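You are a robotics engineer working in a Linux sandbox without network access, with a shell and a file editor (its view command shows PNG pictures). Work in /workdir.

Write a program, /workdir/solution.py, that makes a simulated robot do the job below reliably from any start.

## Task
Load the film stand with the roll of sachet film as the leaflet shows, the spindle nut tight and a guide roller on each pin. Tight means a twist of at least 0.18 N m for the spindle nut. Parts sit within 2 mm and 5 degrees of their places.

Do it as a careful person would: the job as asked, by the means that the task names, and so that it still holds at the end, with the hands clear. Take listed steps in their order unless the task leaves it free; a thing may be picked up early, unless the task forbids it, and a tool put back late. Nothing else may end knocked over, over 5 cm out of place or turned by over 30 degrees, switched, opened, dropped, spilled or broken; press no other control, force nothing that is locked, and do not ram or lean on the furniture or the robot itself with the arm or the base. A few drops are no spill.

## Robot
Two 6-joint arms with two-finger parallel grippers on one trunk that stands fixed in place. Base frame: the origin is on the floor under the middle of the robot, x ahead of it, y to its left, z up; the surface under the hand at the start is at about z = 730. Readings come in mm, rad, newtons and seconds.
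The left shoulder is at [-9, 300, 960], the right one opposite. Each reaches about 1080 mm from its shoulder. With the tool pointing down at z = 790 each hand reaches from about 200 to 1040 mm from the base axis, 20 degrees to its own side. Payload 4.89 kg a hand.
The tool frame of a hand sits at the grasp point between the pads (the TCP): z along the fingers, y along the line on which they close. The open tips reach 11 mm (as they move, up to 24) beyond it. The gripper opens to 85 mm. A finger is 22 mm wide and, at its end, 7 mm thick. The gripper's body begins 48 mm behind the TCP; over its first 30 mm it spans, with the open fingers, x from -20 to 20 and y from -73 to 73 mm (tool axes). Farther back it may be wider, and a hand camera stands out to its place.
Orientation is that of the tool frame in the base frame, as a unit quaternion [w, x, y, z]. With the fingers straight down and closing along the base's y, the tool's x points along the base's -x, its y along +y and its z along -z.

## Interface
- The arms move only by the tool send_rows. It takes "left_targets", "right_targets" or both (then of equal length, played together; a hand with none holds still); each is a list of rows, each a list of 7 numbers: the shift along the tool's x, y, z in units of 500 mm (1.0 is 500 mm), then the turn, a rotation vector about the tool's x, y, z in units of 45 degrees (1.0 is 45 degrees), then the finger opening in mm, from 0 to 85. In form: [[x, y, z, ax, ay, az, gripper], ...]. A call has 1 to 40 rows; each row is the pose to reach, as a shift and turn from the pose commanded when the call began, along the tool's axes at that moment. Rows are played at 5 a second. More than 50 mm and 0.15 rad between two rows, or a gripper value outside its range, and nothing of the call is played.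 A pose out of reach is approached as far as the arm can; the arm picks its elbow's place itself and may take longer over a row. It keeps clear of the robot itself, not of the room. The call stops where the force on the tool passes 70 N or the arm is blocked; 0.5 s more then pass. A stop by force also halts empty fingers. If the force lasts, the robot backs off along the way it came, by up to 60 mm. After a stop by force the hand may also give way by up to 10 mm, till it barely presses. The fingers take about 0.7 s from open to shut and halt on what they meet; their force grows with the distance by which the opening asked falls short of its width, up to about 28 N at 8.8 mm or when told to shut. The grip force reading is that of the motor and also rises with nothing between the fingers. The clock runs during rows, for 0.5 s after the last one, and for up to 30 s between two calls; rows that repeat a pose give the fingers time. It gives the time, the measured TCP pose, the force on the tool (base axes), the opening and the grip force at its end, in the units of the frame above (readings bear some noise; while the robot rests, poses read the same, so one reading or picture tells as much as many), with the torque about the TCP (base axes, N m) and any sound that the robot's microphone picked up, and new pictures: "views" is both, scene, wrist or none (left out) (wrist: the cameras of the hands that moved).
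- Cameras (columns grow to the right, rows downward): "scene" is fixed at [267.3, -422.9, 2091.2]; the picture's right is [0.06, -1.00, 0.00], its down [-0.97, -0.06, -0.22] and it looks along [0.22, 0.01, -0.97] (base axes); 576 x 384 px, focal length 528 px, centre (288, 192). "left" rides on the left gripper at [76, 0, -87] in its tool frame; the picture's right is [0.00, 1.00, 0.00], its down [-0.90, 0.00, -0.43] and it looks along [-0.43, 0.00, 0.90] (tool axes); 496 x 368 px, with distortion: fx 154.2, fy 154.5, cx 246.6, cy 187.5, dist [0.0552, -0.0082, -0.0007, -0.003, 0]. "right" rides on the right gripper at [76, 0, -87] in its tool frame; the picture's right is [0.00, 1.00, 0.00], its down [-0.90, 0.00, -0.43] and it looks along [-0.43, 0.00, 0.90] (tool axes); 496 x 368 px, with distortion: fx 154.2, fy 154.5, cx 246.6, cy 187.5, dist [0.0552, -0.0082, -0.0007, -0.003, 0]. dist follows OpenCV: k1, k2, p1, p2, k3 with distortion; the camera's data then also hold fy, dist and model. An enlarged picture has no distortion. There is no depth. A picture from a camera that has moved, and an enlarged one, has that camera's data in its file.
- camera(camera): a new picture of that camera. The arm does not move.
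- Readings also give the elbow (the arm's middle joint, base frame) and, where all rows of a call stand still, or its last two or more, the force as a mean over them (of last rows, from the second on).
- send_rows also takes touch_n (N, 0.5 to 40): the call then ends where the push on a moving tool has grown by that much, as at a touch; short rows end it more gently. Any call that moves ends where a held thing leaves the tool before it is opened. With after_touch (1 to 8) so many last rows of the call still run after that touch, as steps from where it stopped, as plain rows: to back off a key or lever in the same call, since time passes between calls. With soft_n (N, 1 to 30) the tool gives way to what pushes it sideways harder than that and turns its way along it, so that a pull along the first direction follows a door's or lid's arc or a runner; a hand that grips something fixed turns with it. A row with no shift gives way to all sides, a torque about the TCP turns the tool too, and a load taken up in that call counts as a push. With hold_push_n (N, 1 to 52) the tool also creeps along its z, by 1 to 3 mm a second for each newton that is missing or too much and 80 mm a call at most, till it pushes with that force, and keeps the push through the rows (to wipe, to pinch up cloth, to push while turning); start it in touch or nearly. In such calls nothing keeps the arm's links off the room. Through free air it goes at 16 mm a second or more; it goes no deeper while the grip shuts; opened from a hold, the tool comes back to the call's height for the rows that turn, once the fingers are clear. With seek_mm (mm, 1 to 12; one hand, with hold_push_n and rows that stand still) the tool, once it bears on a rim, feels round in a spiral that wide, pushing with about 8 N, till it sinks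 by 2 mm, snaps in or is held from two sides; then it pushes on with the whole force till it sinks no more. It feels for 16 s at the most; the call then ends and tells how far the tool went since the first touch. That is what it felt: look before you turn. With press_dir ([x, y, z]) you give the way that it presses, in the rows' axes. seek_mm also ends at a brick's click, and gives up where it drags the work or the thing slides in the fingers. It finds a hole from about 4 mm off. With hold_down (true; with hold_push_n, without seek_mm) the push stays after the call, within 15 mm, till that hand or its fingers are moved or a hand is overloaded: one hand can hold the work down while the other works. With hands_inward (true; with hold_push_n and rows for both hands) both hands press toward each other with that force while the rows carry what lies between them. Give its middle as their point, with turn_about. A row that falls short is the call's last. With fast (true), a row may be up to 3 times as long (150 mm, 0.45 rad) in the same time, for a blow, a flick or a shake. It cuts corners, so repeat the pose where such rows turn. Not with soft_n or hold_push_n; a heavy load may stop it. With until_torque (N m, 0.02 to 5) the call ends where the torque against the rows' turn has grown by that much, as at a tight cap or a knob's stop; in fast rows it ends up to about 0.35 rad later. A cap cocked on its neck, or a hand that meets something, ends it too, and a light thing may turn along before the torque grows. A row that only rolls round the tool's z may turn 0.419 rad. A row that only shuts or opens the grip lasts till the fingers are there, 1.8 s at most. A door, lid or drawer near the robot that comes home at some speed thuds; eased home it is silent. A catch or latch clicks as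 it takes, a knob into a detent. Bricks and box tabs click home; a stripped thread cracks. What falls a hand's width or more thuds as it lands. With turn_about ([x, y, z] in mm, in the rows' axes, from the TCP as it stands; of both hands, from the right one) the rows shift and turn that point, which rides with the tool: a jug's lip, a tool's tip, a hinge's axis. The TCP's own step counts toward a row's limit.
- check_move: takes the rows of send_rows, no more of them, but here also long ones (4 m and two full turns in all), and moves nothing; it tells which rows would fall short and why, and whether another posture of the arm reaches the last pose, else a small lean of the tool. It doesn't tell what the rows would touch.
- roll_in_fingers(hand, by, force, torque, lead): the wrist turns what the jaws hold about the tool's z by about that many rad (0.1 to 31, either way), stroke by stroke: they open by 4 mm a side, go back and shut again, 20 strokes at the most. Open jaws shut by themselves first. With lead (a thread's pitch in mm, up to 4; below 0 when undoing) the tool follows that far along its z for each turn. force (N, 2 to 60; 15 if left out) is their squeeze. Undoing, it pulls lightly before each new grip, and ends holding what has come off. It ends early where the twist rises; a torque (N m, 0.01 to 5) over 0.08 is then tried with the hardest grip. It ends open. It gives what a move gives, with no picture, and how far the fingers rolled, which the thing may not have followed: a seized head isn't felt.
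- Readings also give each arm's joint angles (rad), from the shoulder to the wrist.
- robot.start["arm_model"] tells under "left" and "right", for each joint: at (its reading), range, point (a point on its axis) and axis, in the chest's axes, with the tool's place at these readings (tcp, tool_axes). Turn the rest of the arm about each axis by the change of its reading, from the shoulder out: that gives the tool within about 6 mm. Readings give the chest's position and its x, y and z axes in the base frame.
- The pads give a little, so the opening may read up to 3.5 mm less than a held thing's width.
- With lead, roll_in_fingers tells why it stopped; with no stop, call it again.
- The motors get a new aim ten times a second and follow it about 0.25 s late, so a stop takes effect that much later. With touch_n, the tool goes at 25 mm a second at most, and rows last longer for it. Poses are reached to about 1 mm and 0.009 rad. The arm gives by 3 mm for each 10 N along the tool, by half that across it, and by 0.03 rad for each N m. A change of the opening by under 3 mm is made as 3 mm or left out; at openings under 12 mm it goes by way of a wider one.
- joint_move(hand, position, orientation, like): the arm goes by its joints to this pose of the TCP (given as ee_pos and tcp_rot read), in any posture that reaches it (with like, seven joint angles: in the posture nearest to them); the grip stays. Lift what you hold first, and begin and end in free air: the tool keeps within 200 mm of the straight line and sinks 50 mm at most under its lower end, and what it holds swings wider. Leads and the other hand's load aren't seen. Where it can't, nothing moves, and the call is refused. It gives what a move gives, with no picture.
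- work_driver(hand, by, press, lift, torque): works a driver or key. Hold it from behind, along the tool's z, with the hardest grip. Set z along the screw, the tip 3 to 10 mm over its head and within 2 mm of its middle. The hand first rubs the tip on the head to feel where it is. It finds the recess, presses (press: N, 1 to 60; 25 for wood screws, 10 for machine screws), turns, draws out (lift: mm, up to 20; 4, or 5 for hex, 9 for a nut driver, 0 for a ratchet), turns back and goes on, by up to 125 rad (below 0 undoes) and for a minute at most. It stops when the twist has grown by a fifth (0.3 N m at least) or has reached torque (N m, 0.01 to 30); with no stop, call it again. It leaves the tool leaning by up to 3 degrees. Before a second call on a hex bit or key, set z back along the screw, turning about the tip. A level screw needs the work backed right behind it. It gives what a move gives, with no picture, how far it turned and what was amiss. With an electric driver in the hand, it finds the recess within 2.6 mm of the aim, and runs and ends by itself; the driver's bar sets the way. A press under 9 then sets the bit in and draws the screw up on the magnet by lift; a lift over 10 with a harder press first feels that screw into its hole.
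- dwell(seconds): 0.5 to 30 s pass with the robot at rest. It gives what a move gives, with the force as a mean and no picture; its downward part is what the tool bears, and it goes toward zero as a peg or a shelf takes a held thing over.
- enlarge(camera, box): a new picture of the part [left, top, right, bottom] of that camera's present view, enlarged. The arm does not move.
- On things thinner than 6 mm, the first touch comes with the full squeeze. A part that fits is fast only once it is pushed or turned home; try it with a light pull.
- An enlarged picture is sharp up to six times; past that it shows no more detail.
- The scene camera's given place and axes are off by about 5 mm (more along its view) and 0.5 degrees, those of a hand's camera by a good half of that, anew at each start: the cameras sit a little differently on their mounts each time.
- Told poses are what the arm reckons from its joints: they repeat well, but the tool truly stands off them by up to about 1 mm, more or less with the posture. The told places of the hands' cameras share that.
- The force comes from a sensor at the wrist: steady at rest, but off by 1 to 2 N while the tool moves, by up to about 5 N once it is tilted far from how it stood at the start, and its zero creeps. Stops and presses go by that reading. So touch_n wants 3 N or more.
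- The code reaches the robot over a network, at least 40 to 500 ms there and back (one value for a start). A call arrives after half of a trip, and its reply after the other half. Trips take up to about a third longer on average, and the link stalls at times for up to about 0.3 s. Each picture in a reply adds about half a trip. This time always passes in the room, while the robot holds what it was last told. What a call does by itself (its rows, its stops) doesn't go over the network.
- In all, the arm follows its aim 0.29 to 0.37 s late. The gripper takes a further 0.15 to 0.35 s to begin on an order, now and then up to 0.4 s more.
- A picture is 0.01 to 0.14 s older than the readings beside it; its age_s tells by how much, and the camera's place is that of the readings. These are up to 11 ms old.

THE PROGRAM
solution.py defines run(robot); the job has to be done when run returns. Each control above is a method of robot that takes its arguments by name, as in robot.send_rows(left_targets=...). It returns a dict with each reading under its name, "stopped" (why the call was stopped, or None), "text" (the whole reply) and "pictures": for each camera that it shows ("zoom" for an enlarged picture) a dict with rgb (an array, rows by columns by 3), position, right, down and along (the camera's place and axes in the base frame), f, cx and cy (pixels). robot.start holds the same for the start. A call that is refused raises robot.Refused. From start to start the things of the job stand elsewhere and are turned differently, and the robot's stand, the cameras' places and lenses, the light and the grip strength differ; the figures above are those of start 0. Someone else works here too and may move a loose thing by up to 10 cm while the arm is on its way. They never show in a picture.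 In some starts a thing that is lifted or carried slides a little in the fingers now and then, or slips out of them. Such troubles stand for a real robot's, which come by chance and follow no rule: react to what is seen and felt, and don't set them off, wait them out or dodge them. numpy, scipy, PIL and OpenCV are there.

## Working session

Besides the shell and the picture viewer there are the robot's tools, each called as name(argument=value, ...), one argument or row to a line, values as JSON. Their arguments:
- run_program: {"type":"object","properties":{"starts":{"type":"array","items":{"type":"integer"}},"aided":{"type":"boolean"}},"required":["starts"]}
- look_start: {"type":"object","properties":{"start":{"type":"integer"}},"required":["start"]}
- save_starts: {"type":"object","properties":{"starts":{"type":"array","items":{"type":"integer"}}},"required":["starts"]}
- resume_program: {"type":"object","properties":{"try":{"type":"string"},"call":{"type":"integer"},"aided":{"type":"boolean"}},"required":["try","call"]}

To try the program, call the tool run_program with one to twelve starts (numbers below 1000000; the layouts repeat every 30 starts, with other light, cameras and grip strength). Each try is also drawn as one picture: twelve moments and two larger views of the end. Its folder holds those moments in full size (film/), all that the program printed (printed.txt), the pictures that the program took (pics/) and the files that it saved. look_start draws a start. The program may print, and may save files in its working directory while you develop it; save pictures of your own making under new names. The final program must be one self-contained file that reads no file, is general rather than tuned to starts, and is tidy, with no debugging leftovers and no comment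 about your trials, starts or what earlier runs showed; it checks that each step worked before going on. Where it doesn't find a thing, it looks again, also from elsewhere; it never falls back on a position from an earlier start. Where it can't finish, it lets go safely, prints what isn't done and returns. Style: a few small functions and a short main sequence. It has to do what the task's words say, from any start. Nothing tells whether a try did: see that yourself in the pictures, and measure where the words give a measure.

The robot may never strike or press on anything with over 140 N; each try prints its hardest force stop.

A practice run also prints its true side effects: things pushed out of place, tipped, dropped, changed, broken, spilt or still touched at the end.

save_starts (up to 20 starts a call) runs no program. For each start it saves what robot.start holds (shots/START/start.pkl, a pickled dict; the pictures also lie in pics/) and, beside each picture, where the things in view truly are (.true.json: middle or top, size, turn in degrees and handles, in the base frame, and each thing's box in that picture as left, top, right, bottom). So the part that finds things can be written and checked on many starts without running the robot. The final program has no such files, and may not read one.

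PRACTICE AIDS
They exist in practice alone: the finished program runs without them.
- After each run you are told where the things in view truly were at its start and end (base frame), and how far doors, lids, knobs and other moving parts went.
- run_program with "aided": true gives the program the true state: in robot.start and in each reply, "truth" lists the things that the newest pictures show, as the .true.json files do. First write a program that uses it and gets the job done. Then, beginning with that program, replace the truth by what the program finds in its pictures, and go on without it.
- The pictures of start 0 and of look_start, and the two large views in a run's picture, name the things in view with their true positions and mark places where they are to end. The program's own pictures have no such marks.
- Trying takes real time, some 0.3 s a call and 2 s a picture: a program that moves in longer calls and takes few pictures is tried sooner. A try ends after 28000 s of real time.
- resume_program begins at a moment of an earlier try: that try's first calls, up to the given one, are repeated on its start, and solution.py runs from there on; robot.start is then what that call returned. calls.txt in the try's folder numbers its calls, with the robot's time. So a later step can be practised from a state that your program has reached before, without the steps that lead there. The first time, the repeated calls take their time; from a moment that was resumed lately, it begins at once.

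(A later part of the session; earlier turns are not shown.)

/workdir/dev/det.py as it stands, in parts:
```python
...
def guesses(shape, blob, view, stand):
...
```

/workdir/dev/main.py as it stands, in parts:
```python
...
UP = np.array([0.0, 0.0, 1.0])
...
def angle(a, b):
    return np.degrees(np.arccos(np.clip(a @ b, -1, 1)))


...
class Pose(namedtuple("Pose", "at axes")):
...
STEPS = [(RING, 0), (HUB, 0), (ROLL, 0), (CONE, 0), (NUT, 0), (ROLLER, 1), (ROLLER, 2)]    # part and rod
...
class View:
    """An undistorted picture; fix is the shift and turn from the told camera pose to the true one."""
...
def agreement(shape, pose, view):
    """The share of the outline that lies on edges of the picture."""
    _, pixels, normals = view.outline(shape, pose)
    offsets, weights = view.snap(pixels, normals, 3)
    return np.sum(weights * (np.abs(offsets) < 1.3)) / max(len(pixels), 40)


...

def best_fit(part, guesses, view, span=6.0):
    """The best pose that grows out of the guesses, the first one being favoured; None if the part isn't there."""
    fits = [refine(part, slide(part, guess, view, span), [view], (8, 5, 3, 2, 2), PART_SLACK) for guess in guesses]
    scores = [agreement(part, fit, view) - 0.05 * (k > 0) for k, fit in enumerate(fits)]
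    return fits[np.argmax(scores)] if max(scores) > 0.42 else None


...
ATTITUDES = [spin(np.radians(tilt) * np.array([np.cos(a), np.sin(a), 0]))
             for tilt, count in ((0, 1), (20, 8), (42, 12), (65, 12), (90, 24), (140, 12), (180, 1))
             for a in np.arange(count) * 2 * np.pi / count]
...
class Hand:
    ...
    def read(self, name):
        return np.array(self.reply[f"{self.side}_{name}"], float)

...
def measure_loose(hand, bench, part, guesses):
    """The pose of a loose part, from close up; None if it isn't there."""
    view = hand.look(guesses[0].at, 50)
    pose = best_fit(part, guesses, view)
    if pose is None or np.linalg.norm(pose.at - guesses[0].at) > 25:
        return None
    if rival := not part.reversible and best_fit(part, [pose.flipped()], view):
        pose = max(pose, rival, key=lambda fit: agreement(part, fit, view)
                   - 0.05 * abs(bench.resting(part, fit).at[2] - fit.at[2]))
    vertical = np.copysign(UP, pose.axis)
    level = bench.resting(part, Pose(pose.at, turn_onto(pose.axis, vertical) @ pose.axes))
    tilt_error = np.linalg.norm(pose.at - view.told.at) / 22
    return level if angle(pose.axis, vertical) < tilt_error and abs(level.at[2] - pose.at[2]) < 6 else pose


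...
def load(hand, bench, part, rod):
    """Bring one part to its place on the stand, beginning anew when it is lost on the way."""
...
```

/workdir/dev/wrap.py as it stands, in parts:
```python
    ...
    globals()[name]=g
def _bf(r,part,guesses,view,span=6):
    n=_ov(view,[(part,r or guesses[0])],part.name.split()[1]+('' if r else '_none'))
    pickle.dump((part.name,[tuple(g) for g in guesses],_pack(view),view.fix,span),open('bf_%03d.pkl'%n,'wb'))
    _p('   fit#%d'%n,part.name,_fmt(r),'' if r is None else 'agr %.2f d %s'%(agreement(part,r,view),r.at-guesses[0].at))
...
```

run_program(
  starts=[3071,3521,3548,3566,3571,3592,3604,3619],
)

```text
start 3071: the program ran to its end; ended at 539 s after 323 calls; force stops 0; side effects: none; picture: runs/050_start3071/film.png
truly, at the start (base frame, mm): cork brake ring middle [790.0, -189.0, 744.0], turned 1.0 degrees; flanged hub middle [919.0, -182.0, 750.0], turned 91.0 degrees; film roll middle [733.0, -398.0, 771.0], turned 64.0 degrees; clamping cone middle [934.0, -740.0, 750.0], turned 33.0 degrees; guide roller middle [873.0, -83.0, 771.0], turned 101.0 degrees; guide roller middle [808.0, -246.0, 771.0], turned 126.0 degrees; spindle nut middle [764.0, -470.0, 748.0], turned 42.0 degrees
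truly, at the end (base frame, mm): flanged hub middle [885.0, -425.0, 772.0], turned 92.0 degrees; film roll middle [885.0, -425.0, 797.0], turned 64.0 degrees; clamping cone middle [885.0, -425.0, 827.0], turned 33.0 degrees; guide roller middle [859.0, -500.0, 785.0], turned 131.0 degrees; guide roller middle [907.0, -532.0, 785.0], turned 125.0 degrees; spindle nut middle [885.0, -425.0, 846.0], turned 21.0 degrees; film stand base middle [885.0, -460.0, 798.0], turned -90.0 degrees; film stand work board middle [875.0, -460.0, 741.0], turned -90.0 degrees
truly, parts that move: kitchen scale tare button slides from 0 (shut) to 2 (open) mm: -0 at the start, -0 to -0 on the way, -0 at the end
The film stand is loaded.

start 3521: the program ran to its end; ended at 645 s after 394 calls; force stops 0; side effects: none; picture: runs/050_start3521/film.png
truly, at the start (base frame, mm): cork brake ring middle [790.0, -189.0, 744.0], turned 1.0 degrees; flanged hub middle [919.0, -182.0, 750.0], turned 91.0 degrees; film roll middle [733.0, -398.0, 771.0], turned 64.0 degrees; clamping cone middle [934.0, -740.0, 750.0], turned 33.0 degrees; guide roller middle [873.0, -83.0, 771.0], turned 101.0 degrees; guide roller middle [808.0, -246.0, 771.0], turned 126.0 degrees; spindle nut middle [764.0, -470.0, 748.0], turned 42.0 degrees; film stand base middle [885.0, -460.0, 798.0], turned -90.0 degrees; film stand work board middle [875.0, -460.0, 741.0], turned -90.0 degrees
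truly, at the end (base frame, mm): flanged hub middle [885.0, -425.0, 772.0], turned 91.0 degrees; film roll middle [885.0, -425.0, 797.0], turned 63.0 degrees; clamping cone middle [885.0, -425.0, 827.0], turned 34.0 degrees; guide roller middle [859.0, -500.0, 785.0], turned 132.0 degrees; guide roller middle [907.0, -532.0, 785.0], turned 126.0 degrees; spindle nut middle [885.0, -425.0, 846.0], turned 18.0 degrees; film stand base middle [885.0, -460.0, 798.0], turned -90.0 degrees; film stand work board middle [875.0, -460.0, 741.0], turned -90.0 degrees
truly, parts that move: kitchen scale tare button slides from 0 (shut) to 2 (open) mm: -0 at the start, -0 to -0 on the way, -0 at the end
The film stand is loaded.

start 3548: the program ran to its end; ended at 556 s after 325 calls; force stops 0; side effects: none; picture: runs/050_start3548/film.png
truly, at the start (base frame, mm): cork brake ring middle [457.0, -396.0, 741.0], turned -154.0 degrees; flanged hub middle [600.0, -150.0, 750.0], turned 150.0 degrees; film roll middle [535.0, -362.0, 771.0], turned -66.0 degrees; clamping cone middle [583.0, -759.0, 750.0], turned 60.0 degrees; guide roller middle [742.0, -161.0, 771.0], turned 6.0 degrees; guide roller middle [569.0, -17.0, 771.0], turned 41.0 degrees; spindle nut middle [493.0, -606.0, 748.0], turned 41.0 degrees; film stand base middle [635.0, -410.0, 798.0], turned -90.0 degrees; film stand work board middle [625.0, -410.0, 741.0], turned -90.0 degrees; film stand leaflet middle [902.0, -452.0, 863.0], turned -89.0 degrees
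truly, at the end (base frame, mm): cork brake ring middle [635.0, -375.0, 758.0], turned -154.0 degrees; flanged hub middle [635.0, -375.0, 772.0], turned 143.0 degrees; film roll middle [635.0, -375.0, 797.0], turned -66.0 degrees; clamping cone middle [635.0, -375.0, 827.0], turned 59.0 degrees; guide roller middle [609.0, -450.0, 785.0], turned 36.0 degrees; guide roller middle [657.0, -482.0, 785.0], turned 40.0 degrees; spindle nut middle [635.0, -375.0, 846.0], turned 20.0 degrees; film stand base middle [635.0, -410.0, 798.0], turned -90.0 degrees; film stand work board middle [625.0, -410.0, 741.0], turned -90.0 degrees; kitchen scale tare button middle [564.0, 395.0, 779.0], slid to -0.0 (shut 0.0, open 2.0); kitchen scale middle [650.0, 450.0, 769.0], turned -90.0 degrees
truly, parts that move: kitchen scale tare button slides from 0 (shut) to 2 (open) mm: -0 at the start, -0 to -0 on the way, -0 at the end
The film stand is loaded.

start 3566: the program ran to its end; ended at 566 s after 313 calls; force stops 0; side effects: none; picture: runs/050_start3566/film.png
truly, at the start (base frame, mm): cork brake ring middle [556.0, -137.0, 744.0], turned 54.0 degrees; flanged hub middle [735.0, -126.0, 750.0], turned -132.0 degrees; film roll middle [786.0, -527.0, 771.0], turned 152.0 degrees; clamping cone middle [544.0, -620.0, 750.0], turned -81.0 degrees; guide roller middle [823.0, -432.0, 771.0], turned 106.0 degrees; guide roller middle [633.0, -236.0, 771.0], turned 60.0 degrees; spindle nut middle [563.0, -501.0, 748.0], turned -2.0 degrees; film stand base middle [685.0, -410.0, 798.0], turned -90.0 degrees; film stand work board middle [675.0, -410.0, 741.0], turned -90.0 degrees
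truly, at the end (base frame, mm): cork brake ring middle [685.0, -375.0, 758.0], turned 57.0 degrees; flanged hub middle [685.0, -375.0, 772.0], turned -130.0 degrees; film roll middle [686.0, -375.0, 797.0], turned 152.0 degrees; clamping cone middle [685.0, -375.0, 827.0], turned -80.0 degrees; guide roller middle [707.0, -482.0, 785.0], turned 99.0 degrees; guide roller middle [659.0, -450.0, 785.0], turned 90.0 degrees; spindle nut middle [685.0, -375.0, 846.0], turned -26.0 degrees; film stand base middle [685.0, -410.0, 798.0], turned -90.0 degrees; film stand work board middle [675.0, -410.0, 741.0], turned -90.0 degrees; kitchen scale tare button middle [614.0, 395.0, 779.0], slid to -0.0 (shut 0.0, open 2.0)
truly, parts that move: kitchen scale tare button slides from 0 (shut) to 2 (open) mm: -0 at the start, -0 to -0 on the way, -0 at the end
The film stand is loaded.

start 3571: the program ran to its end; ended at 645 s after 358 calls; force stops 0; side effects: none; picture: runs/050_start3571/film.png
truly, at the start (base frame, mm): cork brake ring middle [523.0, -33.0, 744.0], turned 45.0 degrees; flanged hub middle [697.0, -61.0, 750.0], turned 45.0 degrees; film roll middle [790.0, -477.0, 771.0], turned -155.0 degrees; clamping cone middle [538.0, -415.0, 750.0], turned -24.0 degrees; guide roller middle [809.0, -372.0, 771.0], turned 119.0 degrees; guide roller middle [557.0, -202.0, 771.0], turned -6.0 degrees; spindle nut middle [696.0, -758.0, 748.0], turned -137.0 degrees; film stand base middle [685.0, -410.0, 798.0], turned -90.0 degrees; film stand work board middle [675.0, -410.0, 741.0], turned -90.0 degrees
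truly, at the end (base frame, mm): cork brake ring middle [685.0, -376.0, 758.0], turned 45.0 degrees; flanged hub middle [685.0, -375.0, 772.0], turned 33.0 degrees; film roll middle [686.0, -375.0, 797.0], turned -156.0 degrees; clamping cone middle [685.0, -375.0, 827.0], turned -24.0 degrees; guide roller middle [659.0, -450.0, 785.0], turned 150.0 degrees; guide roller middle [707.0, -482.0, 785.0], turned -14.0 degrees; spindle nut middle [685.0, -375.0, 846.0], turned -151.0 degrees; film stand base middle [685.0, -410.0, 798.0], turned -90.0 degrees; film stand work board middle [675.0, -410.0, 741.0], turned -90.0 degrees; kitchen scale tare button middle [614.0, 395.0, 779.0], slid to -0.0 (shut 0.0, open 2.0)
truly, parts that move: kitchen scale tare button slides from 0 (shut) to 2 (open) mm: -0 at the start, -0 to -0 on the way, -0 at the end
The film stand is loaded.

start 3592: the program ran to its end; ended at 604 s after 401 calls; force stops 0; side effects: none; picture: runs/050_start3592/film.png
truly, at the start (base frame, mm): cork brake ring middle [553.0, -413.0, 744.0], turned 2.0 degrees; flanged hub middle [745.0, -253.0, 750.0], turned 122.0 degrees; film roll middle [537.0, -591.0, 771.0], turned -168.0 degrees; clamping cone middle [752.0, -555.0, 750.0], turned 16.0 degrees; guide roller middle [693.0, -16.0, 771.0], turned -21.0 degrees; guide roller middle [557.0, -223.0, 771.0], turned -83.0 degrees; spindle nut middle [456.0, -464.0, 742.0], turned -65.0 degrees; film stand base middle [635.0, -360.0, 798.0], turned -90.0 degrees; film stand work board middle [625.0, -360.0, 741.0], turned -90.0 degrees
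truly, at the end (base frame, mm): cork brake ring middle [635.0, -325.0, 758.0], turned 4.0 degrees; flanged hub middle [636.0, -325.0, 772.0], turned 124.0 degrees; film roll middle [635.0, -325.0, 797.0], turned -168.0 degrees; clamping cone middle [635.0, -325.0, 827.0], turned 15.0 degrees; guide roller middle [657.0, -432.0, 785.0], turned -21.0 degrees; guide roller middle [609.0, -399.0, 785.0], turned -48.0 degrees; spindle nut middle [635.0, -325.0, 846.0], turned -83.0 degrees; film stand base middle [635.0, -360.0, 798.0], turned -90.0 degrees; film stand work board middle [625.0, -360.0, 741.0], turned -90.0 degrees; kitchen scale tare button middle [564.0, 445.0, 779.0], slid to -0.0 (shut 0.0, open 2.0); kitchen scale middle [650.0, 500.0, 769.0], turned -90.0 degrees
truly, parts that move: kitchen scale tare button slides from 0 (shut) to 2 (open) mm: -0 at the start, -0 to -0 on the way, -0 at the end
The film stand is loaded.

start 3604: the program ran to its end; ended at 683 s after 386 calls; force stops 0; side effects: none; picture: runs/050_start3604/film.png
truly, at the start (base frame, mm): cork brake ring middle [572.0, -37.0, 744.0], turned -53.0 degrees; flanged hub middle [611.0, -206.0, 750.0], turned 50.0 degrees; film roll middle [527.0, -457.0, 771.0], turned -22.0 degrees; clamping cone middle [561.0, -785.0, 750.0], turned 142.0 degrees; guide roller middle [756.0, -491.0, 771.0], turned -153.0 degrees; guide roller middle [537.0, -172.0, 771.0], turned 119.0 degrees; spindle nut middle [677.0, -791.0, 748.0], turned 142.0 degrees
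truly, at the end (base frame, mm): cork brake ring middle [635.0, -425.0, 758.0], turned -13.0 degrees; flanged hub middle [635.0, -426.0, 772.0], turned 52.0 degrees; film roll middle [635.0, -426.0, 797.0], turned -23.0 degrees; clamping cone middle [635.0, -425.0, 827.0], turned 143.0 degrees; guide roller middle [657.0, -532.0, 785.0], turned -150.0 degrees; guide roller middle [609.0, -501.0, 785.0], turned 149.0 degrees; spindle nut middle [635.0, -425.0, 846.0], turned 123.0 degrees; film stand base middle [635.0, -460.0, 798.0], turned -90.0 degrees; film stand work board middle [625.0, -460.0, 741.0], turned -90.0 degrees; kitchen scale tare button middle [564.0, 345.0, 779.0], slid to -0.0 (shut 0.0, open 2.0); kitchen scale middle [650.0, 400.0, 769.0], turned -90.0 degrees
truly, parts that move: kitchen scale tare button slides from 0 (shut) to 2 (open) mm: -0 at the start, -0 to -0 on the way, -0 at the end
The film stand is loaded.

start 3619: the program ran to its end; ended at 588 s after 305 calls; force stops 0; side effects: none; picture: runs/050_start3619/film.png
truly, at the start (base frame, mm): cork brake ring middle [477.0, -178.0, 744.0], turned 62.0 degrees; flanged hub middle [726.0, -242.0, 750.0], turned 164.0 degrees; film roll middle [468.0, -541.0, 771.0], turned 1.0 degrees; clamping cone middle [591.0, -575.0, 750.0], turned -121.0 degrees; guide roller middle [736.0, -128.0, 771.0], turned 162.0 degrees; guide roller middle [543.0, -115.0, 771.0], turned 10.0 degrees; spindle nut middle [730.0, -619.0, 748.0], turned -146.0 degrees; film stand base middle [635.0, -410.0, 798.0], turned -90.0 degrees; film stand work board middle [625.0, -410.0, 741.0], turned -90.0 degrees
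truly, at the end (base frame, mm): cork brake ring middle [635.0, -375.0, 758.0], turned 54.0 degrees; flanged hub middle [635.0, -375.0, 772.0], turned 168.0 degrees; film roll middle [635.0, -375.0, 797.0], turned 1.0 degrees; clamping cone middle [635.0, -375.0, 827.0], turned -123.0 degrees; guide roller middle [657.0, -482.0, 785.0], turned 162.0 degrees; guide roller middle [609.0, -450.0, 785.0], turned 43.0 degrees; spindle nut middle [635.0, -375.0, 846.0], turned -166.0 degrees; film stand base middle [635.0, -410.0, 798.0], turned -90.0 degrees; film stand work board middle [625.0, -410.0, 741.0], turned -90.0 degrees; kitchen scale tare button middle [564.0, 395.0, 779.0], slid to -0.0 (shut 0.0, open 2.0); kitchen scale middle [650.0, 450.0, 769.0], turned -90.0 degrees
truly, parts that move: kitchen scale tare button slides from 0 (shut) to 2 (open) mm: -0 at the start, -0 to -0 on the way, -0 at the end
The film stand is loaded.
```

```bash
cd /workdir && python3 dev/sum.py 050; for s in 3521 3592 3604; do echo == $s; grep -v "mount plan\|  held \|  !  " runs/050_start$s/log.txt | grep -n "survey\|TROUBLE\|None\|grasp" | cut -c1-230; done
```

```text
3071 | ring z0.1, hub z0.4, roll z0.8, cone z0.3, nut z8.4, tight, tight, roller z1.1, roller z1., 539s
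3521 | thud, T(a move was stopped: stopped in row 9 (right hand): the held @65), ring z0.5, hub z0.2, roll z1., T(the clamping cone is no longer where it was seen@232), cone z0.1, nut z8.1, tight, roller z1.9, roller z1.3, 645s
3548 | ring z0.5, hub z0.6, roll z1., cone z0.1, nut z8.7, tight, tight, roller z2.2, roller z1.8, 556s
3566 | ring z0.8, hub z0.5, roll z1.2, cone z0.2, nut z8.5, tight, tight, roller z3., roller z2.4, 566s
3571 | ring z0.1, hub z0.3, roll z0.6, cone z-0.1, nut z8.3, tight, roller z1.4, thud, T(a move was stopped: stopped in row 6 (right hand): the held @583), roller z1.2, 645s
3592 | ring z0.7, hub z0.7, roll z1., cone z0.3, T(the spindle nut is no longer where it was seen@272), nut slid2 z8.9, tight, tight, roller z1.6, roller z1.6, 604s
3604 | T(the fingers did not close on the brake ring as they should@67), ring z0.4, hub z0.4, roll z0.9, cone z0.1, T(a move was stopped: stopped in row 3 (right hand): the held @304), nut z8.4, tight, roller z1.8, roller z1.5, 683s
3619 | ring z0.5, hub z0.3, roll z0.9, cone slid5 z-0.1, nut z8.5, tight, roller slid4 z1.5, roller z1.4, 588s
== 3521
3:[   37]    survey#1 nut 1.04 [ 764 -471  749] t0; roll 0.96 [ 728 -393  779] t20; roller 0.95 [ 807 -247  772] t0; hub 0.91 [ 902 -211  771] t90; cone 0.90 [ 935 -738  752] t0
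4:[   43]    survey#2 roller 1.01 [ 809 -247  772] t0; ring 1.01 [ 791 -189  745] t0; roller 0.99 [874 -82 772] t0; hub 0.96 [ 920 -182  752] t0; roll 0.55 [1040 -269  772] t42
5:[   48]    survey#3 roller 1.01 [874 -82 772] t0; roller 1.01 [ 809 -247  772] t0; ring 0.98 [ 791 -189  745] t0; hub 0.95 [ 920 -182  752] t0; roller 0.83 [ 740 -405  771] t42; roll 0.83 [ 734 -392  772] t0
7:[   48] grasp brake ring [ 789.9 -189.2  745.2] tilt 0.0 tool z [-0.0, 0.0, -1.0] y [0.5, 0.87, -0.0] lean 0 held [-0.  0. 21.] open 52.0 room 15.4 head 1.5
11:[   65] TROUBLE in mount : a move was stopped: stopped in row 9 (right hand): the held thing left the tool; the commanded pose is now the measured one
12:[   69]    fit#6 brake ring None 
13:[   69]    fit#7 brake ring None 
14:[   69]    fit#8 brake ring None 
15:[   69]    fit#9 brake ring None 
16:[   69]    fit#10 brake ring None 
17:[   69]    fit#11 brake ring None 
18:[   69] on rod brake ring None
19:[   75]    survey#12 nut 1.03 [ 764 -471  749] t0; roll 0.97 [ 728 -393  779] t20; roller 0.95 [ 808 -247  772] t0; hub 0.92 [ 901 -208  771] t90; cone 0.89 [ 935 -738  752] t0
20:[   80]    survey#13 roller 1.00 [ 809 -247  772] t0; ring 1.00 [ 792 -190  745] t0; roller 0.99 [874 -83 772] t0; hub 0.96 [ 920 -182  752] t0; roll 0.55 [1041 -269  772] t42
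21:[   83]    survey#14 roller 1.00 [ 809 -247  772] t0; roller 1.00 [874 -82 772] t0; ring 0.98 [ 793 -190  745] t0; hub 0.95 [ 920 -182  752] t0; roller 0.85 [ 740 -405  771] t42; roll 0.83 [ 734 -392  772] t0
23:[   83] grasp brake ring [ 791.6 -190.3  745.2] tilt 0.0 tool z [-0.0, 0.0, -1.0] y [0.5, 0.87, -0.0] lean 0 held [-0.  0. 21.] open 52.0 room 13.4 head 1.5
30:[  131]    survey#20 roller 1.01 [ 809 -247  772] t0; roller 1.00 [874 -83 772] t0; hub 0.98 [ 920 -183  752] t0
33:[  131] grasp flanged hub [ 919.8 -182.6  751.7] tilt 0.0 tool z [-0.0, -0.0, -1.0] y [-0.0, 1.0, -0.0] lean 0 held [-0.   0.  19.6] open 40.6 room 31.7 head 5.5
35:[  137]    fit#24 flanged hub None 
41:[  177]    survey#28 roll 0.99 [ 735 -399  772] t0; roller 0.98 [ 809 -245  772] t0; nut 0.97 [ 764 -471  749] t0; nut 0.79 [871 -87 755] t90; hub 0.53 [ 746 -451  771] t90
43:[  177] grasp film roll [ 733.1 -398.5  772.2] tilt 0.0 tool z [-0.0, -0.0, -1.0] y [-0.0, 1.0, -0.0] lean 0 held [-0.  0. 24.] open 70.0 room 31.0 head 34.0
51:[  223]    survey#34 cone 1.02 [ 935 -741  752] t0
53:[  223]    fit#36 clamping cone None 
54:[  223] grasp clamping cone [ 934.2 -741.   751.7] tilt 0.0 tool z [0.21, 0.0, -0.98] y [0.0, 1.0, 0.0] lean 12 held [ 1.2 -0.  25.5] open 60.0 room 118.1 head 11.3
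55:[  232]    fit#37 clamping cone None 
56:[  232] TROUBLE in pick : the clamping cone is no longer where it was seen
57:[  239]    fit#38 clamping cone None 
58:[  239]    fit#39 clamping cone None 
59:[  239] on rod clamping cone None
60:[  246]    survey#40 cone 1.02 [ 976 -666  752] t0
61:[  246]    fit#41 clamping cone None 
62:[  250]    survey#42 cone 1.04 [ 976 -667  752] t0
64:[  250]    fit#44 clamping cone None 
65:[  250] grasp clamping cone [ 975.6 -666.6  751.7] tilt 0.0 tool z [0.21, 0.0, -0.98] y [0.0, 1.0, 0.0] lean 12 held [ 1.2 -0.  25.5] open 60.0 room 67.9 head 11.3
67:[  259]    fit#46 clamping cone None 
73:[  297]    survey#50 nut 1.03 [ 765 -471  749] t0; roller 0.98 [ 808 -245  772] t0
76:[  297] grasp spindle nut [ 765.3 -470.8  749.2] tilt 0.0 tool z [0.0, 0.0, -1.0] y [0.0, 1.0, 0.0] lean 0 held [ 0.   0.  20.9] open 44.0 room 51.3 head 4.5
78:[  303]    fit#54 spindle nut None 
87:[  340] rolled 18.5 7 None [885.1, -426.2, 872.4] []
90:[  420] rolled 18.5 7 None [885.5, -426.2, 869.2] []
94:[  517] rolled 3.002 3 None [885.2, -425.4, 868.1] []
97:[  552]    survey#62 roller 1.03 [875 -84 772] t0; roller 1.01 [ 809 -247  772] t0
99:[  552] grasp guide roller [873.5 -83.6 772.2] tilt 0.0 tool z [0.0, 0.0, -1.0] y [0.0, 1.0, 0.0] lean 0 held [-0.   0.  29.8] open 36.0 room 51.7 head 36.0
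106:[  599]    survey#68 roller 1.00 [ 809 -246  772] t0
108:[  599] grasp guide roller [ 808.1 -246.4  772.2] tilt 0.0 tool z [-0.0, -0.0, -1.0] y [-0.0, 1.0, -0.0] lean 0 held [-0.   0.  29.8] open 36.0 room 96.2 head 36.0
== 3592
3:[   31]    survey#1 ring 0.99 [ 554 -413  744] t0; roller 0.97 [ 558 -222  771] t0; nut 0.95 [ 457 -462  754] t140; hub 0.94 [ 747 -253  751] t0; cone 0.90 [ 746 -556  755] t42; nut 0.88 [ 531 -584  748] t0
4:[   35]    survey#2 roll 1.02 [ 537 -592  771] t0; ring 0.98 [ 554 -413  744] t0; roller 0.97 [ 558 -222  771] t0; nut 0.94 [ 456 -463  744] t0; cone 0.53 [ 748 -538  760] t65
6:[   35] grasp brake ring [ 553.1 -413.   744.1] tilt 0.0 tool z [0.0, 0.0, -1.0] y [0.0, 1.0, 0.0] lean 0 held [ 0.  0. 21.] open 52.0 room 33.4 head 1.5
13:[   74]    survey#8 roller 0.98 [ 558 -222  771] t0; nut 0.96 [ 458 -462  754] t140; hub 0.93 [ 747 -253  751] t0; cone 0.91 [ 741 -551  762] t90; nut 0.90 [ 532 -585  748] t0
14:[   79]    survey#9 hub 1.00 [ 745 -252  751] t0; nut 0.86 [695 -18 754] t90
16:[   79]    fit#11 flanged hub None 
17:[   79] grasp flanged hub [ 745.5 -252.7  750.6] tilt 0.0 tool z [0.0, 0.0, -1.0] y [0.0, 1.0, 0.0] lean 0 held [ 0.   0.  19.6] open 40.6 room 50.5 head 5.5
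19:[   84]    fit#13 flanged hub None 
25:[  119]    survey#17 cone 1.02 [ 755 -556  751] t0; roll 1.02 [ 538 -591  771] t0; nut 0.92 [ 454 -464  745] t140
27:[  119] grasp film roll [ 537.4 -591.4  771.1] tilt 0.0 tool z [-0.0, -0.0, -1.0] y [-0.0, 1.0, -0.0] lean 0 held [-0.  0. 24.] open 70.0 room 98.2 head 34.0
35:[  161]    survey#23 cone 1.03 [ 753 -555  751] t0
38:[  161] grasp clamping cone [ 752.7 -555.3  750.6] tilt 0.0 tool z [-0.0, 0.0, -1.0] y [0.0, 1.0, 0.0] lean 0 held [-0.  -0.  25.6] open 60.0 room 47.4 head 13.5
40:[  165]    fit#27 clamping cone None 
46:[  198]    survey#31 roller 0.99 [695 -16 771] t0; nut 0.87 [ 560 -220  754] t90
47:[  203]    survey#32 roller 1.02 [695 -14 771] t0; roller 0.99 [ 559 -223  771] t0
48:[  207]    survey#33 nut 1.02 [ 455 -464  744] t0; roller 0.98 [ 559 -222  771] t0
49:[  207]    fit#34 spindle nut None 
50:[  210]    survey#35 roller 0.97 [ 558 -222  771] t0; nut 0.96 [ 457 -462  754] t140
51:[  214]    survey#36 roller 1.01 [ 557 -223  771] t0; roller 1.01 [695 -15 771] t0; roll 0.56 [ 794 -167  770] t42
52:[  220]    survey#37 nut 0.97 [ 457 -465  743] t42
53:[  224]    survey#38 nut 0.97 [ 455 -466  744] t0
54:[  228]    survey#39 nut 0.94 [ 455 -463  744] t0
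55:[  232]    survey#40 
56:[  236]    survey#41 roller 1.03 [693 -16 771] t0
57:[  241]    survey#42 roller 1.00 [694 -15 771] t0
58:[  245]    survey#43 
59:[  249]    survey#44 
60:[  252]    survey#45 
61:[  260]    survey#46 
62:[  266]    survey#47 nut 1.02 [ 455 -464  744] t0; roller 0.99 [ 559 -221  771] t0
64:[  266]    fit#49 spindle nut None 
65:[  266] grasp spindle nut [ 452.9 -462.3  758.8] tilt 13.5 tool z [0.2, -0.12, -0.97] y [0.5, 0.87, -0.0] lean 0 held [ 0.   0.  20.9] open 44.0 room 115.9 head 15.2
66:[  272]    fit#50 spindle nut None 
67:[  272] TROUBLE in pick : the spindle nut is no longer where it was seen
68:[  277]    fit#51 spindle nut None 
69:[  277] on rod spindle nut None
70:[  283]    survey#52 nut 1.01 [ 455 -464  744] t0; roller 0.99 [ 560 -222  771] t0
72:[  283]    fit#54 spindle nut None 
73:[  283] grasp spindle nut [ 451.9 -464.   744.1] tilt 0.0 tool z [0.0, 0.0, -1.0] y [0.0, 1.0, 0.0] lean 0 held [ 0.   0.  20.9] open 44.0 room 117.8 head 10.5
75:[  288]    fit#56 spindle nut None 
85:[  326] rolled 18.5 7 None [635.4, -325.0, 872.7] []
88:[  405] rolled 18.5 7 None [635.5, -324.7, 869.4] []
95:[  522]    survey#65 roller 1.01 [695 -14 771] t0; roller 0.97 [ 559 -223  771] t0
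97:[  522] grasp guide roller [ 557.6 -222.7  771.1] tilt 0.0 tool z [0.0, 0.0, -1.0] y [0.0, 1.0, 0.0] lean 0 held [-0.   0.  29.8] open 36.0 room 43.1 head 36.0
105:[  563]    survey#71 roller 0.98 [695 -15 771] t0
107:[  563] grasp guide roller [693.4 -15.6 771.1] tilt 0.0 tool z [0.0, 0.0, -1.0] y [0.0, 1.0, 0.0] lean 0 held [ 0.   0.  29.8] open 36.0 room 116.8 head 36.0
== 3604
3:[   41]    survey#1 roll 1.01 [ 527 -458  771] t0; roller 0.98 [ 757 -491  771] t0; hub 0.94 [ 612 -207  750] t0
4:[   47]    survey#2 hub 0.98 [ 611 -207  750] t0; ring 0.98 [572 -37 744] t0; roller 0.87 [ 538 -172  771] t0
5:[   52]    survey#3 roller 0.99 [ 537 -174  771] t0; ring 0.99 [572 -38 744] t0; hub 0.95 [ 611 -207  750] t0
7:[   52] grasp brake ring [571.6 -37.7 743.7] tilt 0.0 tool z [-0.0, -0.0, -1.0] y [-0.0, 1.0, -0.0] lean 0 held [-0.  0. 21.] open 52.0 room 31.2 head 1.5
9:[   67] TROUBLE in pick : the fingers did not close on the brake ring as they should
10:[   74]    fit#6 brake ring None 
11:[   74]    fit#7 brake ring None 
12:[   74]    fit#8 brake ring None 
13:[   74]    fit#9 brake ring None 
14:[   74]    fit#10 brake ring None 
15:[   74]    fit#11 brake ring None 
16:[   74] on rod brake ring None
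17:[   83]    survey#12 roller 0.99 [ 538 -174  771] t0; ring 0.99 [542 -98 744] t0; hub 0.95 [ 612 -207  750] t0
18:[   83]    fit#13 brake ring None 
19:[   88]    survey#14 ring 0.98 [542 -99 744] t0; roller 0.98 [ 538 -173  771] t0; hub 0.95 [ 612 -207  750] t0
21:[   88] grasp brake ring [540.8 -98.7 743.7] tilt 0.0 tool z [0.0, -0.0, -1.0] y [0.71, 0.71, 0.0] lean 0 held [ 0.  0. 21.] open 52.0 room 19.9 head 1.5
28:[  138]    survey#20 hub 0.99 [ 611 -207  750] t0; roller 0.91 [ 755 -489  771] t0; roller 0.86 [ 537 -173  771] t0; roll 0.57 [ 792 -284  770] t42
30:[  138]    fit#22 flanged hub None 
31:[  138] grasp flanged hub [ 611.  -206.8  750.2] tilt 0.0 tool z [0.0, 0.0, -1.0] y [0.0, 1.0, 0.0] lean 0 held [ 0.   0.  19.6] open 40.6 room 43.7 head 5.5
33:[  145]    fit#24 flanged hub None 
39:[  186]    survey#28 roll 1.00 [ 529 -457  771] t0; roller 0.89 [ 754 -491  771] t0; nut 0.88 [ 757 -491  754] t90
41:[  186] grasp film roll [ 526.9 -457.7  770.7] tilt 0.0 tool z [0.0, 0.0, -1.0] y [0.0, 1.0, 0.0] lean 0 held [ 0.  0. 24.] open 70.0 room 56.3 head 34.0
49:[  231]    survey#34 roller 0.99 [ 758 -492  771] t0
50:[  236]    survey#35 roller 0.92 [ 538 -172  771] t0
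51:[  243]    survey#36 cone 1.01 [ 562 -786  750] t0; nut 0.99 [ 678 -792  748] t0; roller 0.96 [ 757 -489  771] t0
54:[  243] grasp clamping cone [ 561.6 -786.5  750.2] tilt 0.0 tool z [-0.0, 0.0, -1.0] y [0.0, 1.0, 0.0] lean 0 held [-0.  -0.  25.6] open 60.0 room 93.8 head 13.5
56:[  249]    fit#40 clamping cone None 
63:[  290]    survey#44 nut 1.00 [ 678 -792  748] t0
66:[  290] grasp spindle nut [ 678.1 -791.8  747.7] tilt 0.0 tool z [0.0, 0.0, -1.0] y [0.0, 1.0, 0.0] lean 0 held [ 0.   0.  20.9] open 44.0 room 117.0 head 4.5
68:[  296]    fit#48 spindle nut None 
70:[  304] TROUBLE in pick : a move was stopped: stopped in row 3 (right hand): the held thing left the tool; the commanded pose is now the measured one
71:[  311]    fit#49 spindle nut None 
72:[  311] on rod spindle nut None
73:[  316]    survey#50 roller 0.97 [ 757 -491  771] t0
74:[  322]    survey#51 roller 0.87 [ 538 -173  771] t0
75:[  328]    survey#52 nut 0.99 [ 677 -793  748] t0; roller 0.96 [ 757 -490  771] t0
76:[  333]    survey#53 nut 0.99 [ 677 -793  748] t0
79:[  333] grasp spindle nut [ 677.8 -792.7  747.7] tilt 0.0 tool z [0.0, 0.0, -1.0] y [0.0, 1.0, 0.0] lean 0 held [ 0.   0.  20.9] open 44.0 room 117.2 head 4.5
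81:[  338]    fit#57 spindle nut None 
90:[  380] rolled 18.675 7 None [634.9, -424.9, 871.9] []
93:[  461] rolled 18.675 7 None [634.7, -424.9, 870.5] []
97:[  557] rolled 3.002 3 None [634.5, -425.4, 868.3] []
100:[  593]    survey#65 roller 0.95 [ 539 -173  771] t0; nut 0.84 [ 753 -489  754] t65
102:[  593] grasp guide roller [ 537.  -172.7  770.7] tilt 0.0 tool z [0.0, 0.0, -1.0] y [0.0, 1.0, 0.0] lean 0 held [-0.  -0.  29.8] open 36.0 room 44.7 head 36.0
110:[  640]    survey#71 roller 1.01 [ 758 -492  771] t0
112:[  640] grasp guide roller [ 756.  -491.8  770.7] tilt 0.0 tool z [0.0, 0.0, -1.0] y [0.0, 1.0, 0.0] lean 0 held [ 0.   0.  29.8] open 36.0 room 52.1 head 36.0
```

```bash
cd /workdir && grep -n "fit#\(34\|48\|49\|50\|53\|55\|56\) " runs/050_start3592/log.txt | cut -c1-200; python3 - <<'EOF'
import cv2,glob,numpy as np
d='runs/050_start3592/'
T=[cv2.imread(glob.glob(d+'ov_%03d_*'%n)[0]) for n in (1,33,34,48,50,53,55,47)]
cv2.imwrite('dev/m.png',np.vstack([np.hstack(T[:4]),np.hstack(T[4:])]))
EOF
```

```text
65:[  207]    fit#34 spindle nut None 
79:[  266]    fit#48 spindle nut [ 452.9 -462.3  758.8] tilt 13.5 agr 0.59 d [-2.1  1.5 14.7]
80:[  266]    fit#49 spindle nut None 
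82:[  272]    fit#50 spindle nut None 
87:[  283]    fit#53 spindle nut [ 451.9 -464.   749.6] tilt 3.0 agr 0.46 d [-3.4  0.1  5.5]
90:[  288]    fit#55 spindle nut [ 451.6 -463.7  740.2] tilt 6.2 agr 0.51 d [-0.3  0.3 -3.9]
91:[  288]    fit#56 spindle nut None 
```

View /workdir/dev/m.png

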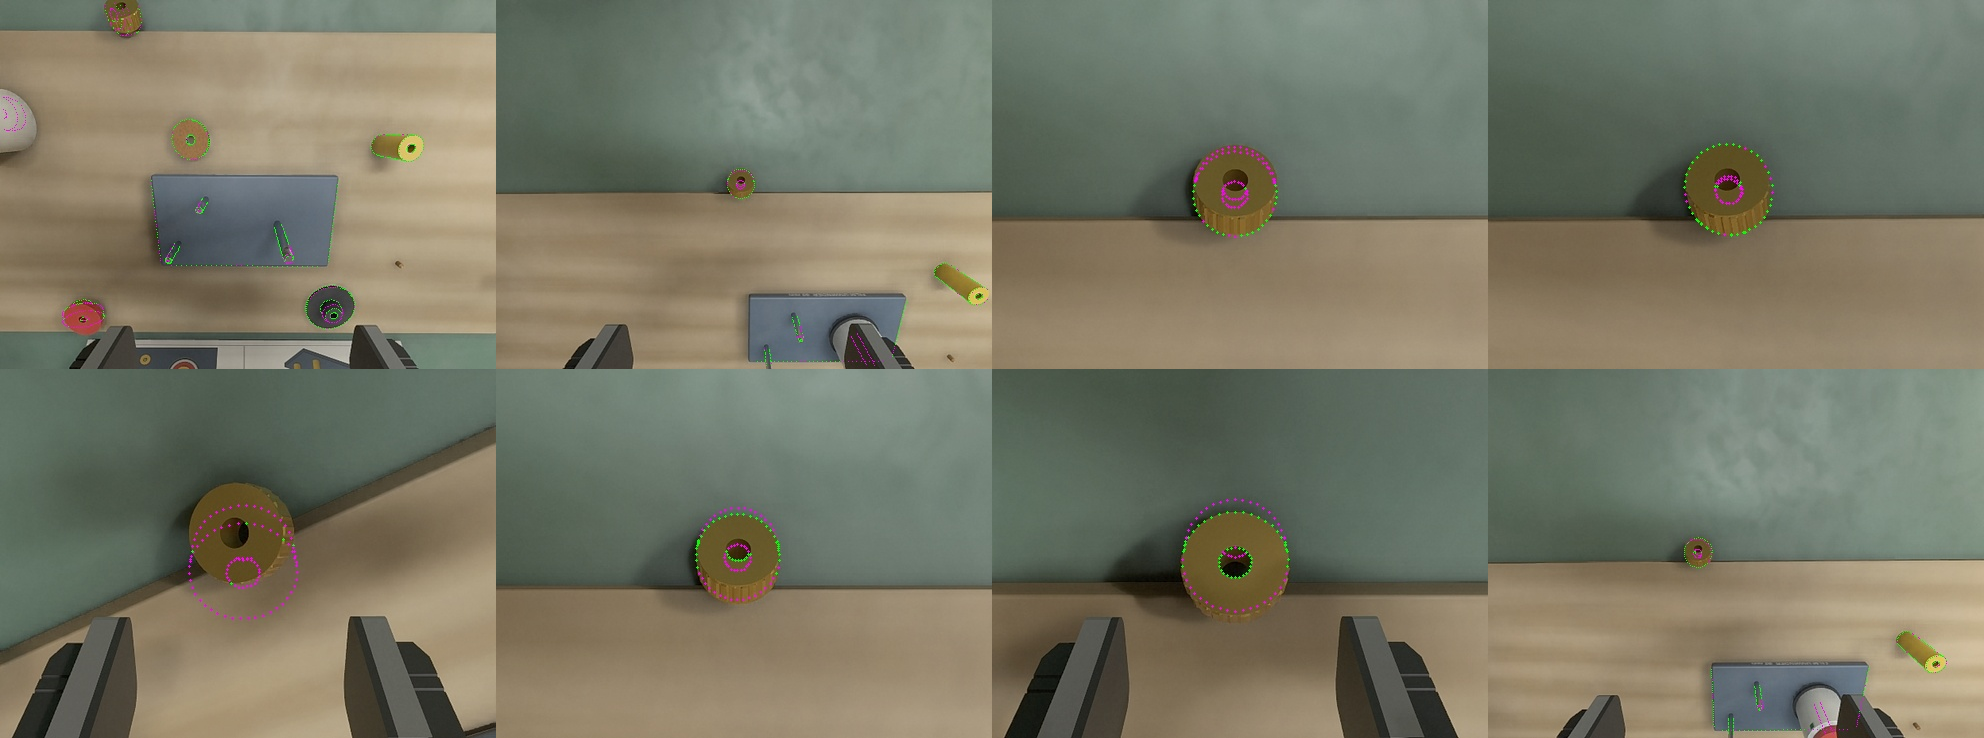

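```bash
cd /workdir && cat > dev/t14.py <<'EOF'
import sys,pickle,numpy as np,cv2,glob,time
sys.path.insert(0,'dev')
cv2.setNumThreads(1)
from main import *
from multiprocessing import Pool
P={p.name:p for p,_ in STEPS}
def one(f):
    name,gs,pic,fix,span=pickle.load(open(f,'rb'))
    if span!=6 or len(gs) not in (1,8): return None
    n=int(f[-7:-4])
    try:
        prev=pickle.load(open(f[:-7]+'%03d.pkl'%(n-1),'rb'))
        if np.array_equal(prev[2]['rgb'],pic['rgb']): return None
    except FileNotFoundError: pass
    part=P[name];v=View(pic,fix);gs=[Pose(*g) for g in gs]
    p=best_fit(part,gs,v);a=agreement(part,p,v) if p else 0
    r=dict(f=f,name=name,n=len(gs),a=a,p=p and tuple(p),g=tuple(gs[0]))
    if a<.75:
        t=time.process_time()
        q=best_fit(part,[Pose(gs[0].at,ax) for ax in ATTITUDES if not(part.reversible and ax[2,2]<-.1)],v)
        r.update(b=agreement(part,q,v) if q else 0,q=q and tuple(q),t=time.process_time()-t)
    return r
if __name__=='__main__':
    fs=sorted(f for pat in sys.argv[1:] for f in glob.glob('runs/%s/bf_*.pkl'%pat))
    with Pool() as p: R=[r for r in p.map(one,fs,8) if r]
    pickle.dump(R,open('/tmp/t14.pkl','wb'))
    print(len(fs),len(R),sum('b' in r for r in R))
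    for n in P: print(n,np.percentile([r['a'] for r in R if r['name']==n and r['a']],[2,10,25,50]).round(2))
EOF
export OMP_NUM_THREADS=1 OPENBLAS_NUM_THREADS=1; time timeout 570 python3 dev/t14.py '050_*' '048_*' '034_*' '04[0-6]_*'
cat > dev/t14s.py <<'EOF'
import sys,pickle,numpy as np
sys.path.insert(0,'dev')
from main import *
for r in pickle.load(open('/tmp/t14.pkl','rb')):
    if 'b' in r:
        d=lambda p:'None' if not p else '%s t%.0f'%((p[0]-r['g'][0]).round().astype(int),angle(p[1][:,2],UP))
        if r['b']>r['a']+.04: print(r['f'][5:-4],r['name'].split()[1],r['n'],'%.2f'%r['a'],d(r['p']),'=> %.2f'%r['b'],d(r['q']),'%.1fs'%r['t'])
EOF
python3 dev/t14s.py
```

```text
1390 429 88
brake ring [0.52 0.67 0.78 0.85]
flanged hub [0.58 0.65 0.68 0.74]
film roll [0.76 0.81 0.82 0.86]
clamping cone [0.74 0.79 0.83 0.87]
spindle nut [0.51 0.63 0.73 0.82]
guide roller [0.73 0.79 0.83 0.87]
034_start262/bf_034 nut 8 0.74 [ 1  0 -1] t43 => 0.82 [ 1  0 -1] t43 1.4s
034_start262/bf_036 nut 1 0.62 [-1  0  1] t45 => 0.77 [-1  0  1] t42 1.5s
034_start272/bf_036 nut 1 0.72 [-2  0  1] t1 => 0.77 [-2  0  1] t1 1.5s
040_start94/bf_005 ring 1 0.74 [0 0 1] t1 => 0.80 [0 0 1] t1 1.3s
040_start94/bf_036 nut 1 0.68 [-2  0  1] t1 => 0.72 [-2  0  1] t1 1.5s
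042_start150/bf_036 ring 8 0.53 [0 2 7] t90 => 0.59 [0 2 6] t90 1.5s
043_start149/bf_004 nut 8 0.63 [-3  0  0] t90 => 0.72 [-3 -1  0] t90 1.7s
043_start149/bf_006 nut 1 0.69 [-1  0  3] t90 => 0.75 [-1  0  2] t90 1.8s
044_start137/bf_006 nut 1 0.52 [-1  0 -1] t92 => 0.64 [-1  0 -1] t91 1.8s
048_start3071/bf_032 nut 8 0.00 None => 0.97 [-4  2 -6] t8 1.7s
048_start3071/bf_034 nut 1 0.54 [-1  5  8] t83 => 0.59 [-1  5  7] t97 1.8s
048_start3071/bf_036 nut 1 0.00 None => 0.66 [-9  6  4] t123 1.9s
048_start3071/bf_040 nut 8 0.00 None => 0.97 [-4  3 -6] t9 1.8s
048_start3071/bf_053 nut 8 0.00 None => 0.97 [-3  1 -6] t9 1.8s
048_start3071/bf_063 nut 1 0.00 None => 0.49 [-3  4  5] t174 1.9s
048_start3071/bf_066 nut 8 0.00 None => 0.99 [-3  1 -6] t9 2.0s
048_start3071/bf_068 nut 1 0.00 None => 0.55 [-1  5  7] t83 1.9s
050_start3548/bf_036 nut 1 0.74 [-2  0  1] t1 => 0.78 [-2  0  1] t1 1.8s
050_start3566/bf_004 ring 8 0.71 [-1  0  4] t5 => 0.78 [-1  0  3] t12 1.4s
050_start3566/bf_035 nut 1 0.71 [-2  1  1] t1 => 0.76 [-2  1  1] t0 1.9s
050_start3592/bf_034 nut 8 0.00 None => 0.88 [1 0 0] t43 1.7s
050_start3592/bf_048 nut 8 0.59 [-2  2 15] t14 => 0.87 [1 0 0] t43 1.7s
050_start3592/bf_050 nut 1 0.00 None => 0.85 [  3  -1 -15] t42 1.8s
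050_start3592/bf_053 nut 8 0.46 [-3  0  6] t3 => 0.85 [1 0 0] t43 1.7s
050_start3592/bf_055 nut 1 0.51 [ 0  0 -4] t6 => 0.70 [3 0 0] t42 1.7s
real	1m45.473s
user	2m55.395s
sys	0m29.224s
```

```bash
cd /workdir && cat > /tmp/e.py <<'EOF'
import sys;sys.path.insert(0,'dev');from ed import Ed; rep=Ed()
rep('''def best_fit(part, guesses, view, span=6.0):''','''def best_fit(part, guesses, view, span=6.0, least=0.42):''')
rep('''if max(scores) > 0.42 else None''','''if max(scores) > least else None''')
rep('''    pose = best_fit(part, guesses, view)
    if pose is None or np.linalg.norm(pose.at - guesses[0].at) > 25:
''','''    pose = best_fit(part, guesses, view)
    if pose is None or agreement(part, pose, view) < 0.65:
        pose = best_fit(part, [Pose(guesses[0].at, axes) for axes in ATTITUDES], view, least=0.64) or pose
    if pose is None or np.linalg.norm(pose.at - guesses[0].at) > 25:
''')
rep=Ed('/workdir/dev/wrap.py')
rep('def _bf(r,part,guesses,view,span=6):','def _bf(r,part,guesses,view,span=6,least=0):')
EOF
python3 /tmp/e.py; cat dev/main.py dev/wrap.py > solution.py; python3 -c "import ast;ast.parse(open('solution.py').read())"
```

```text
(no output)
```

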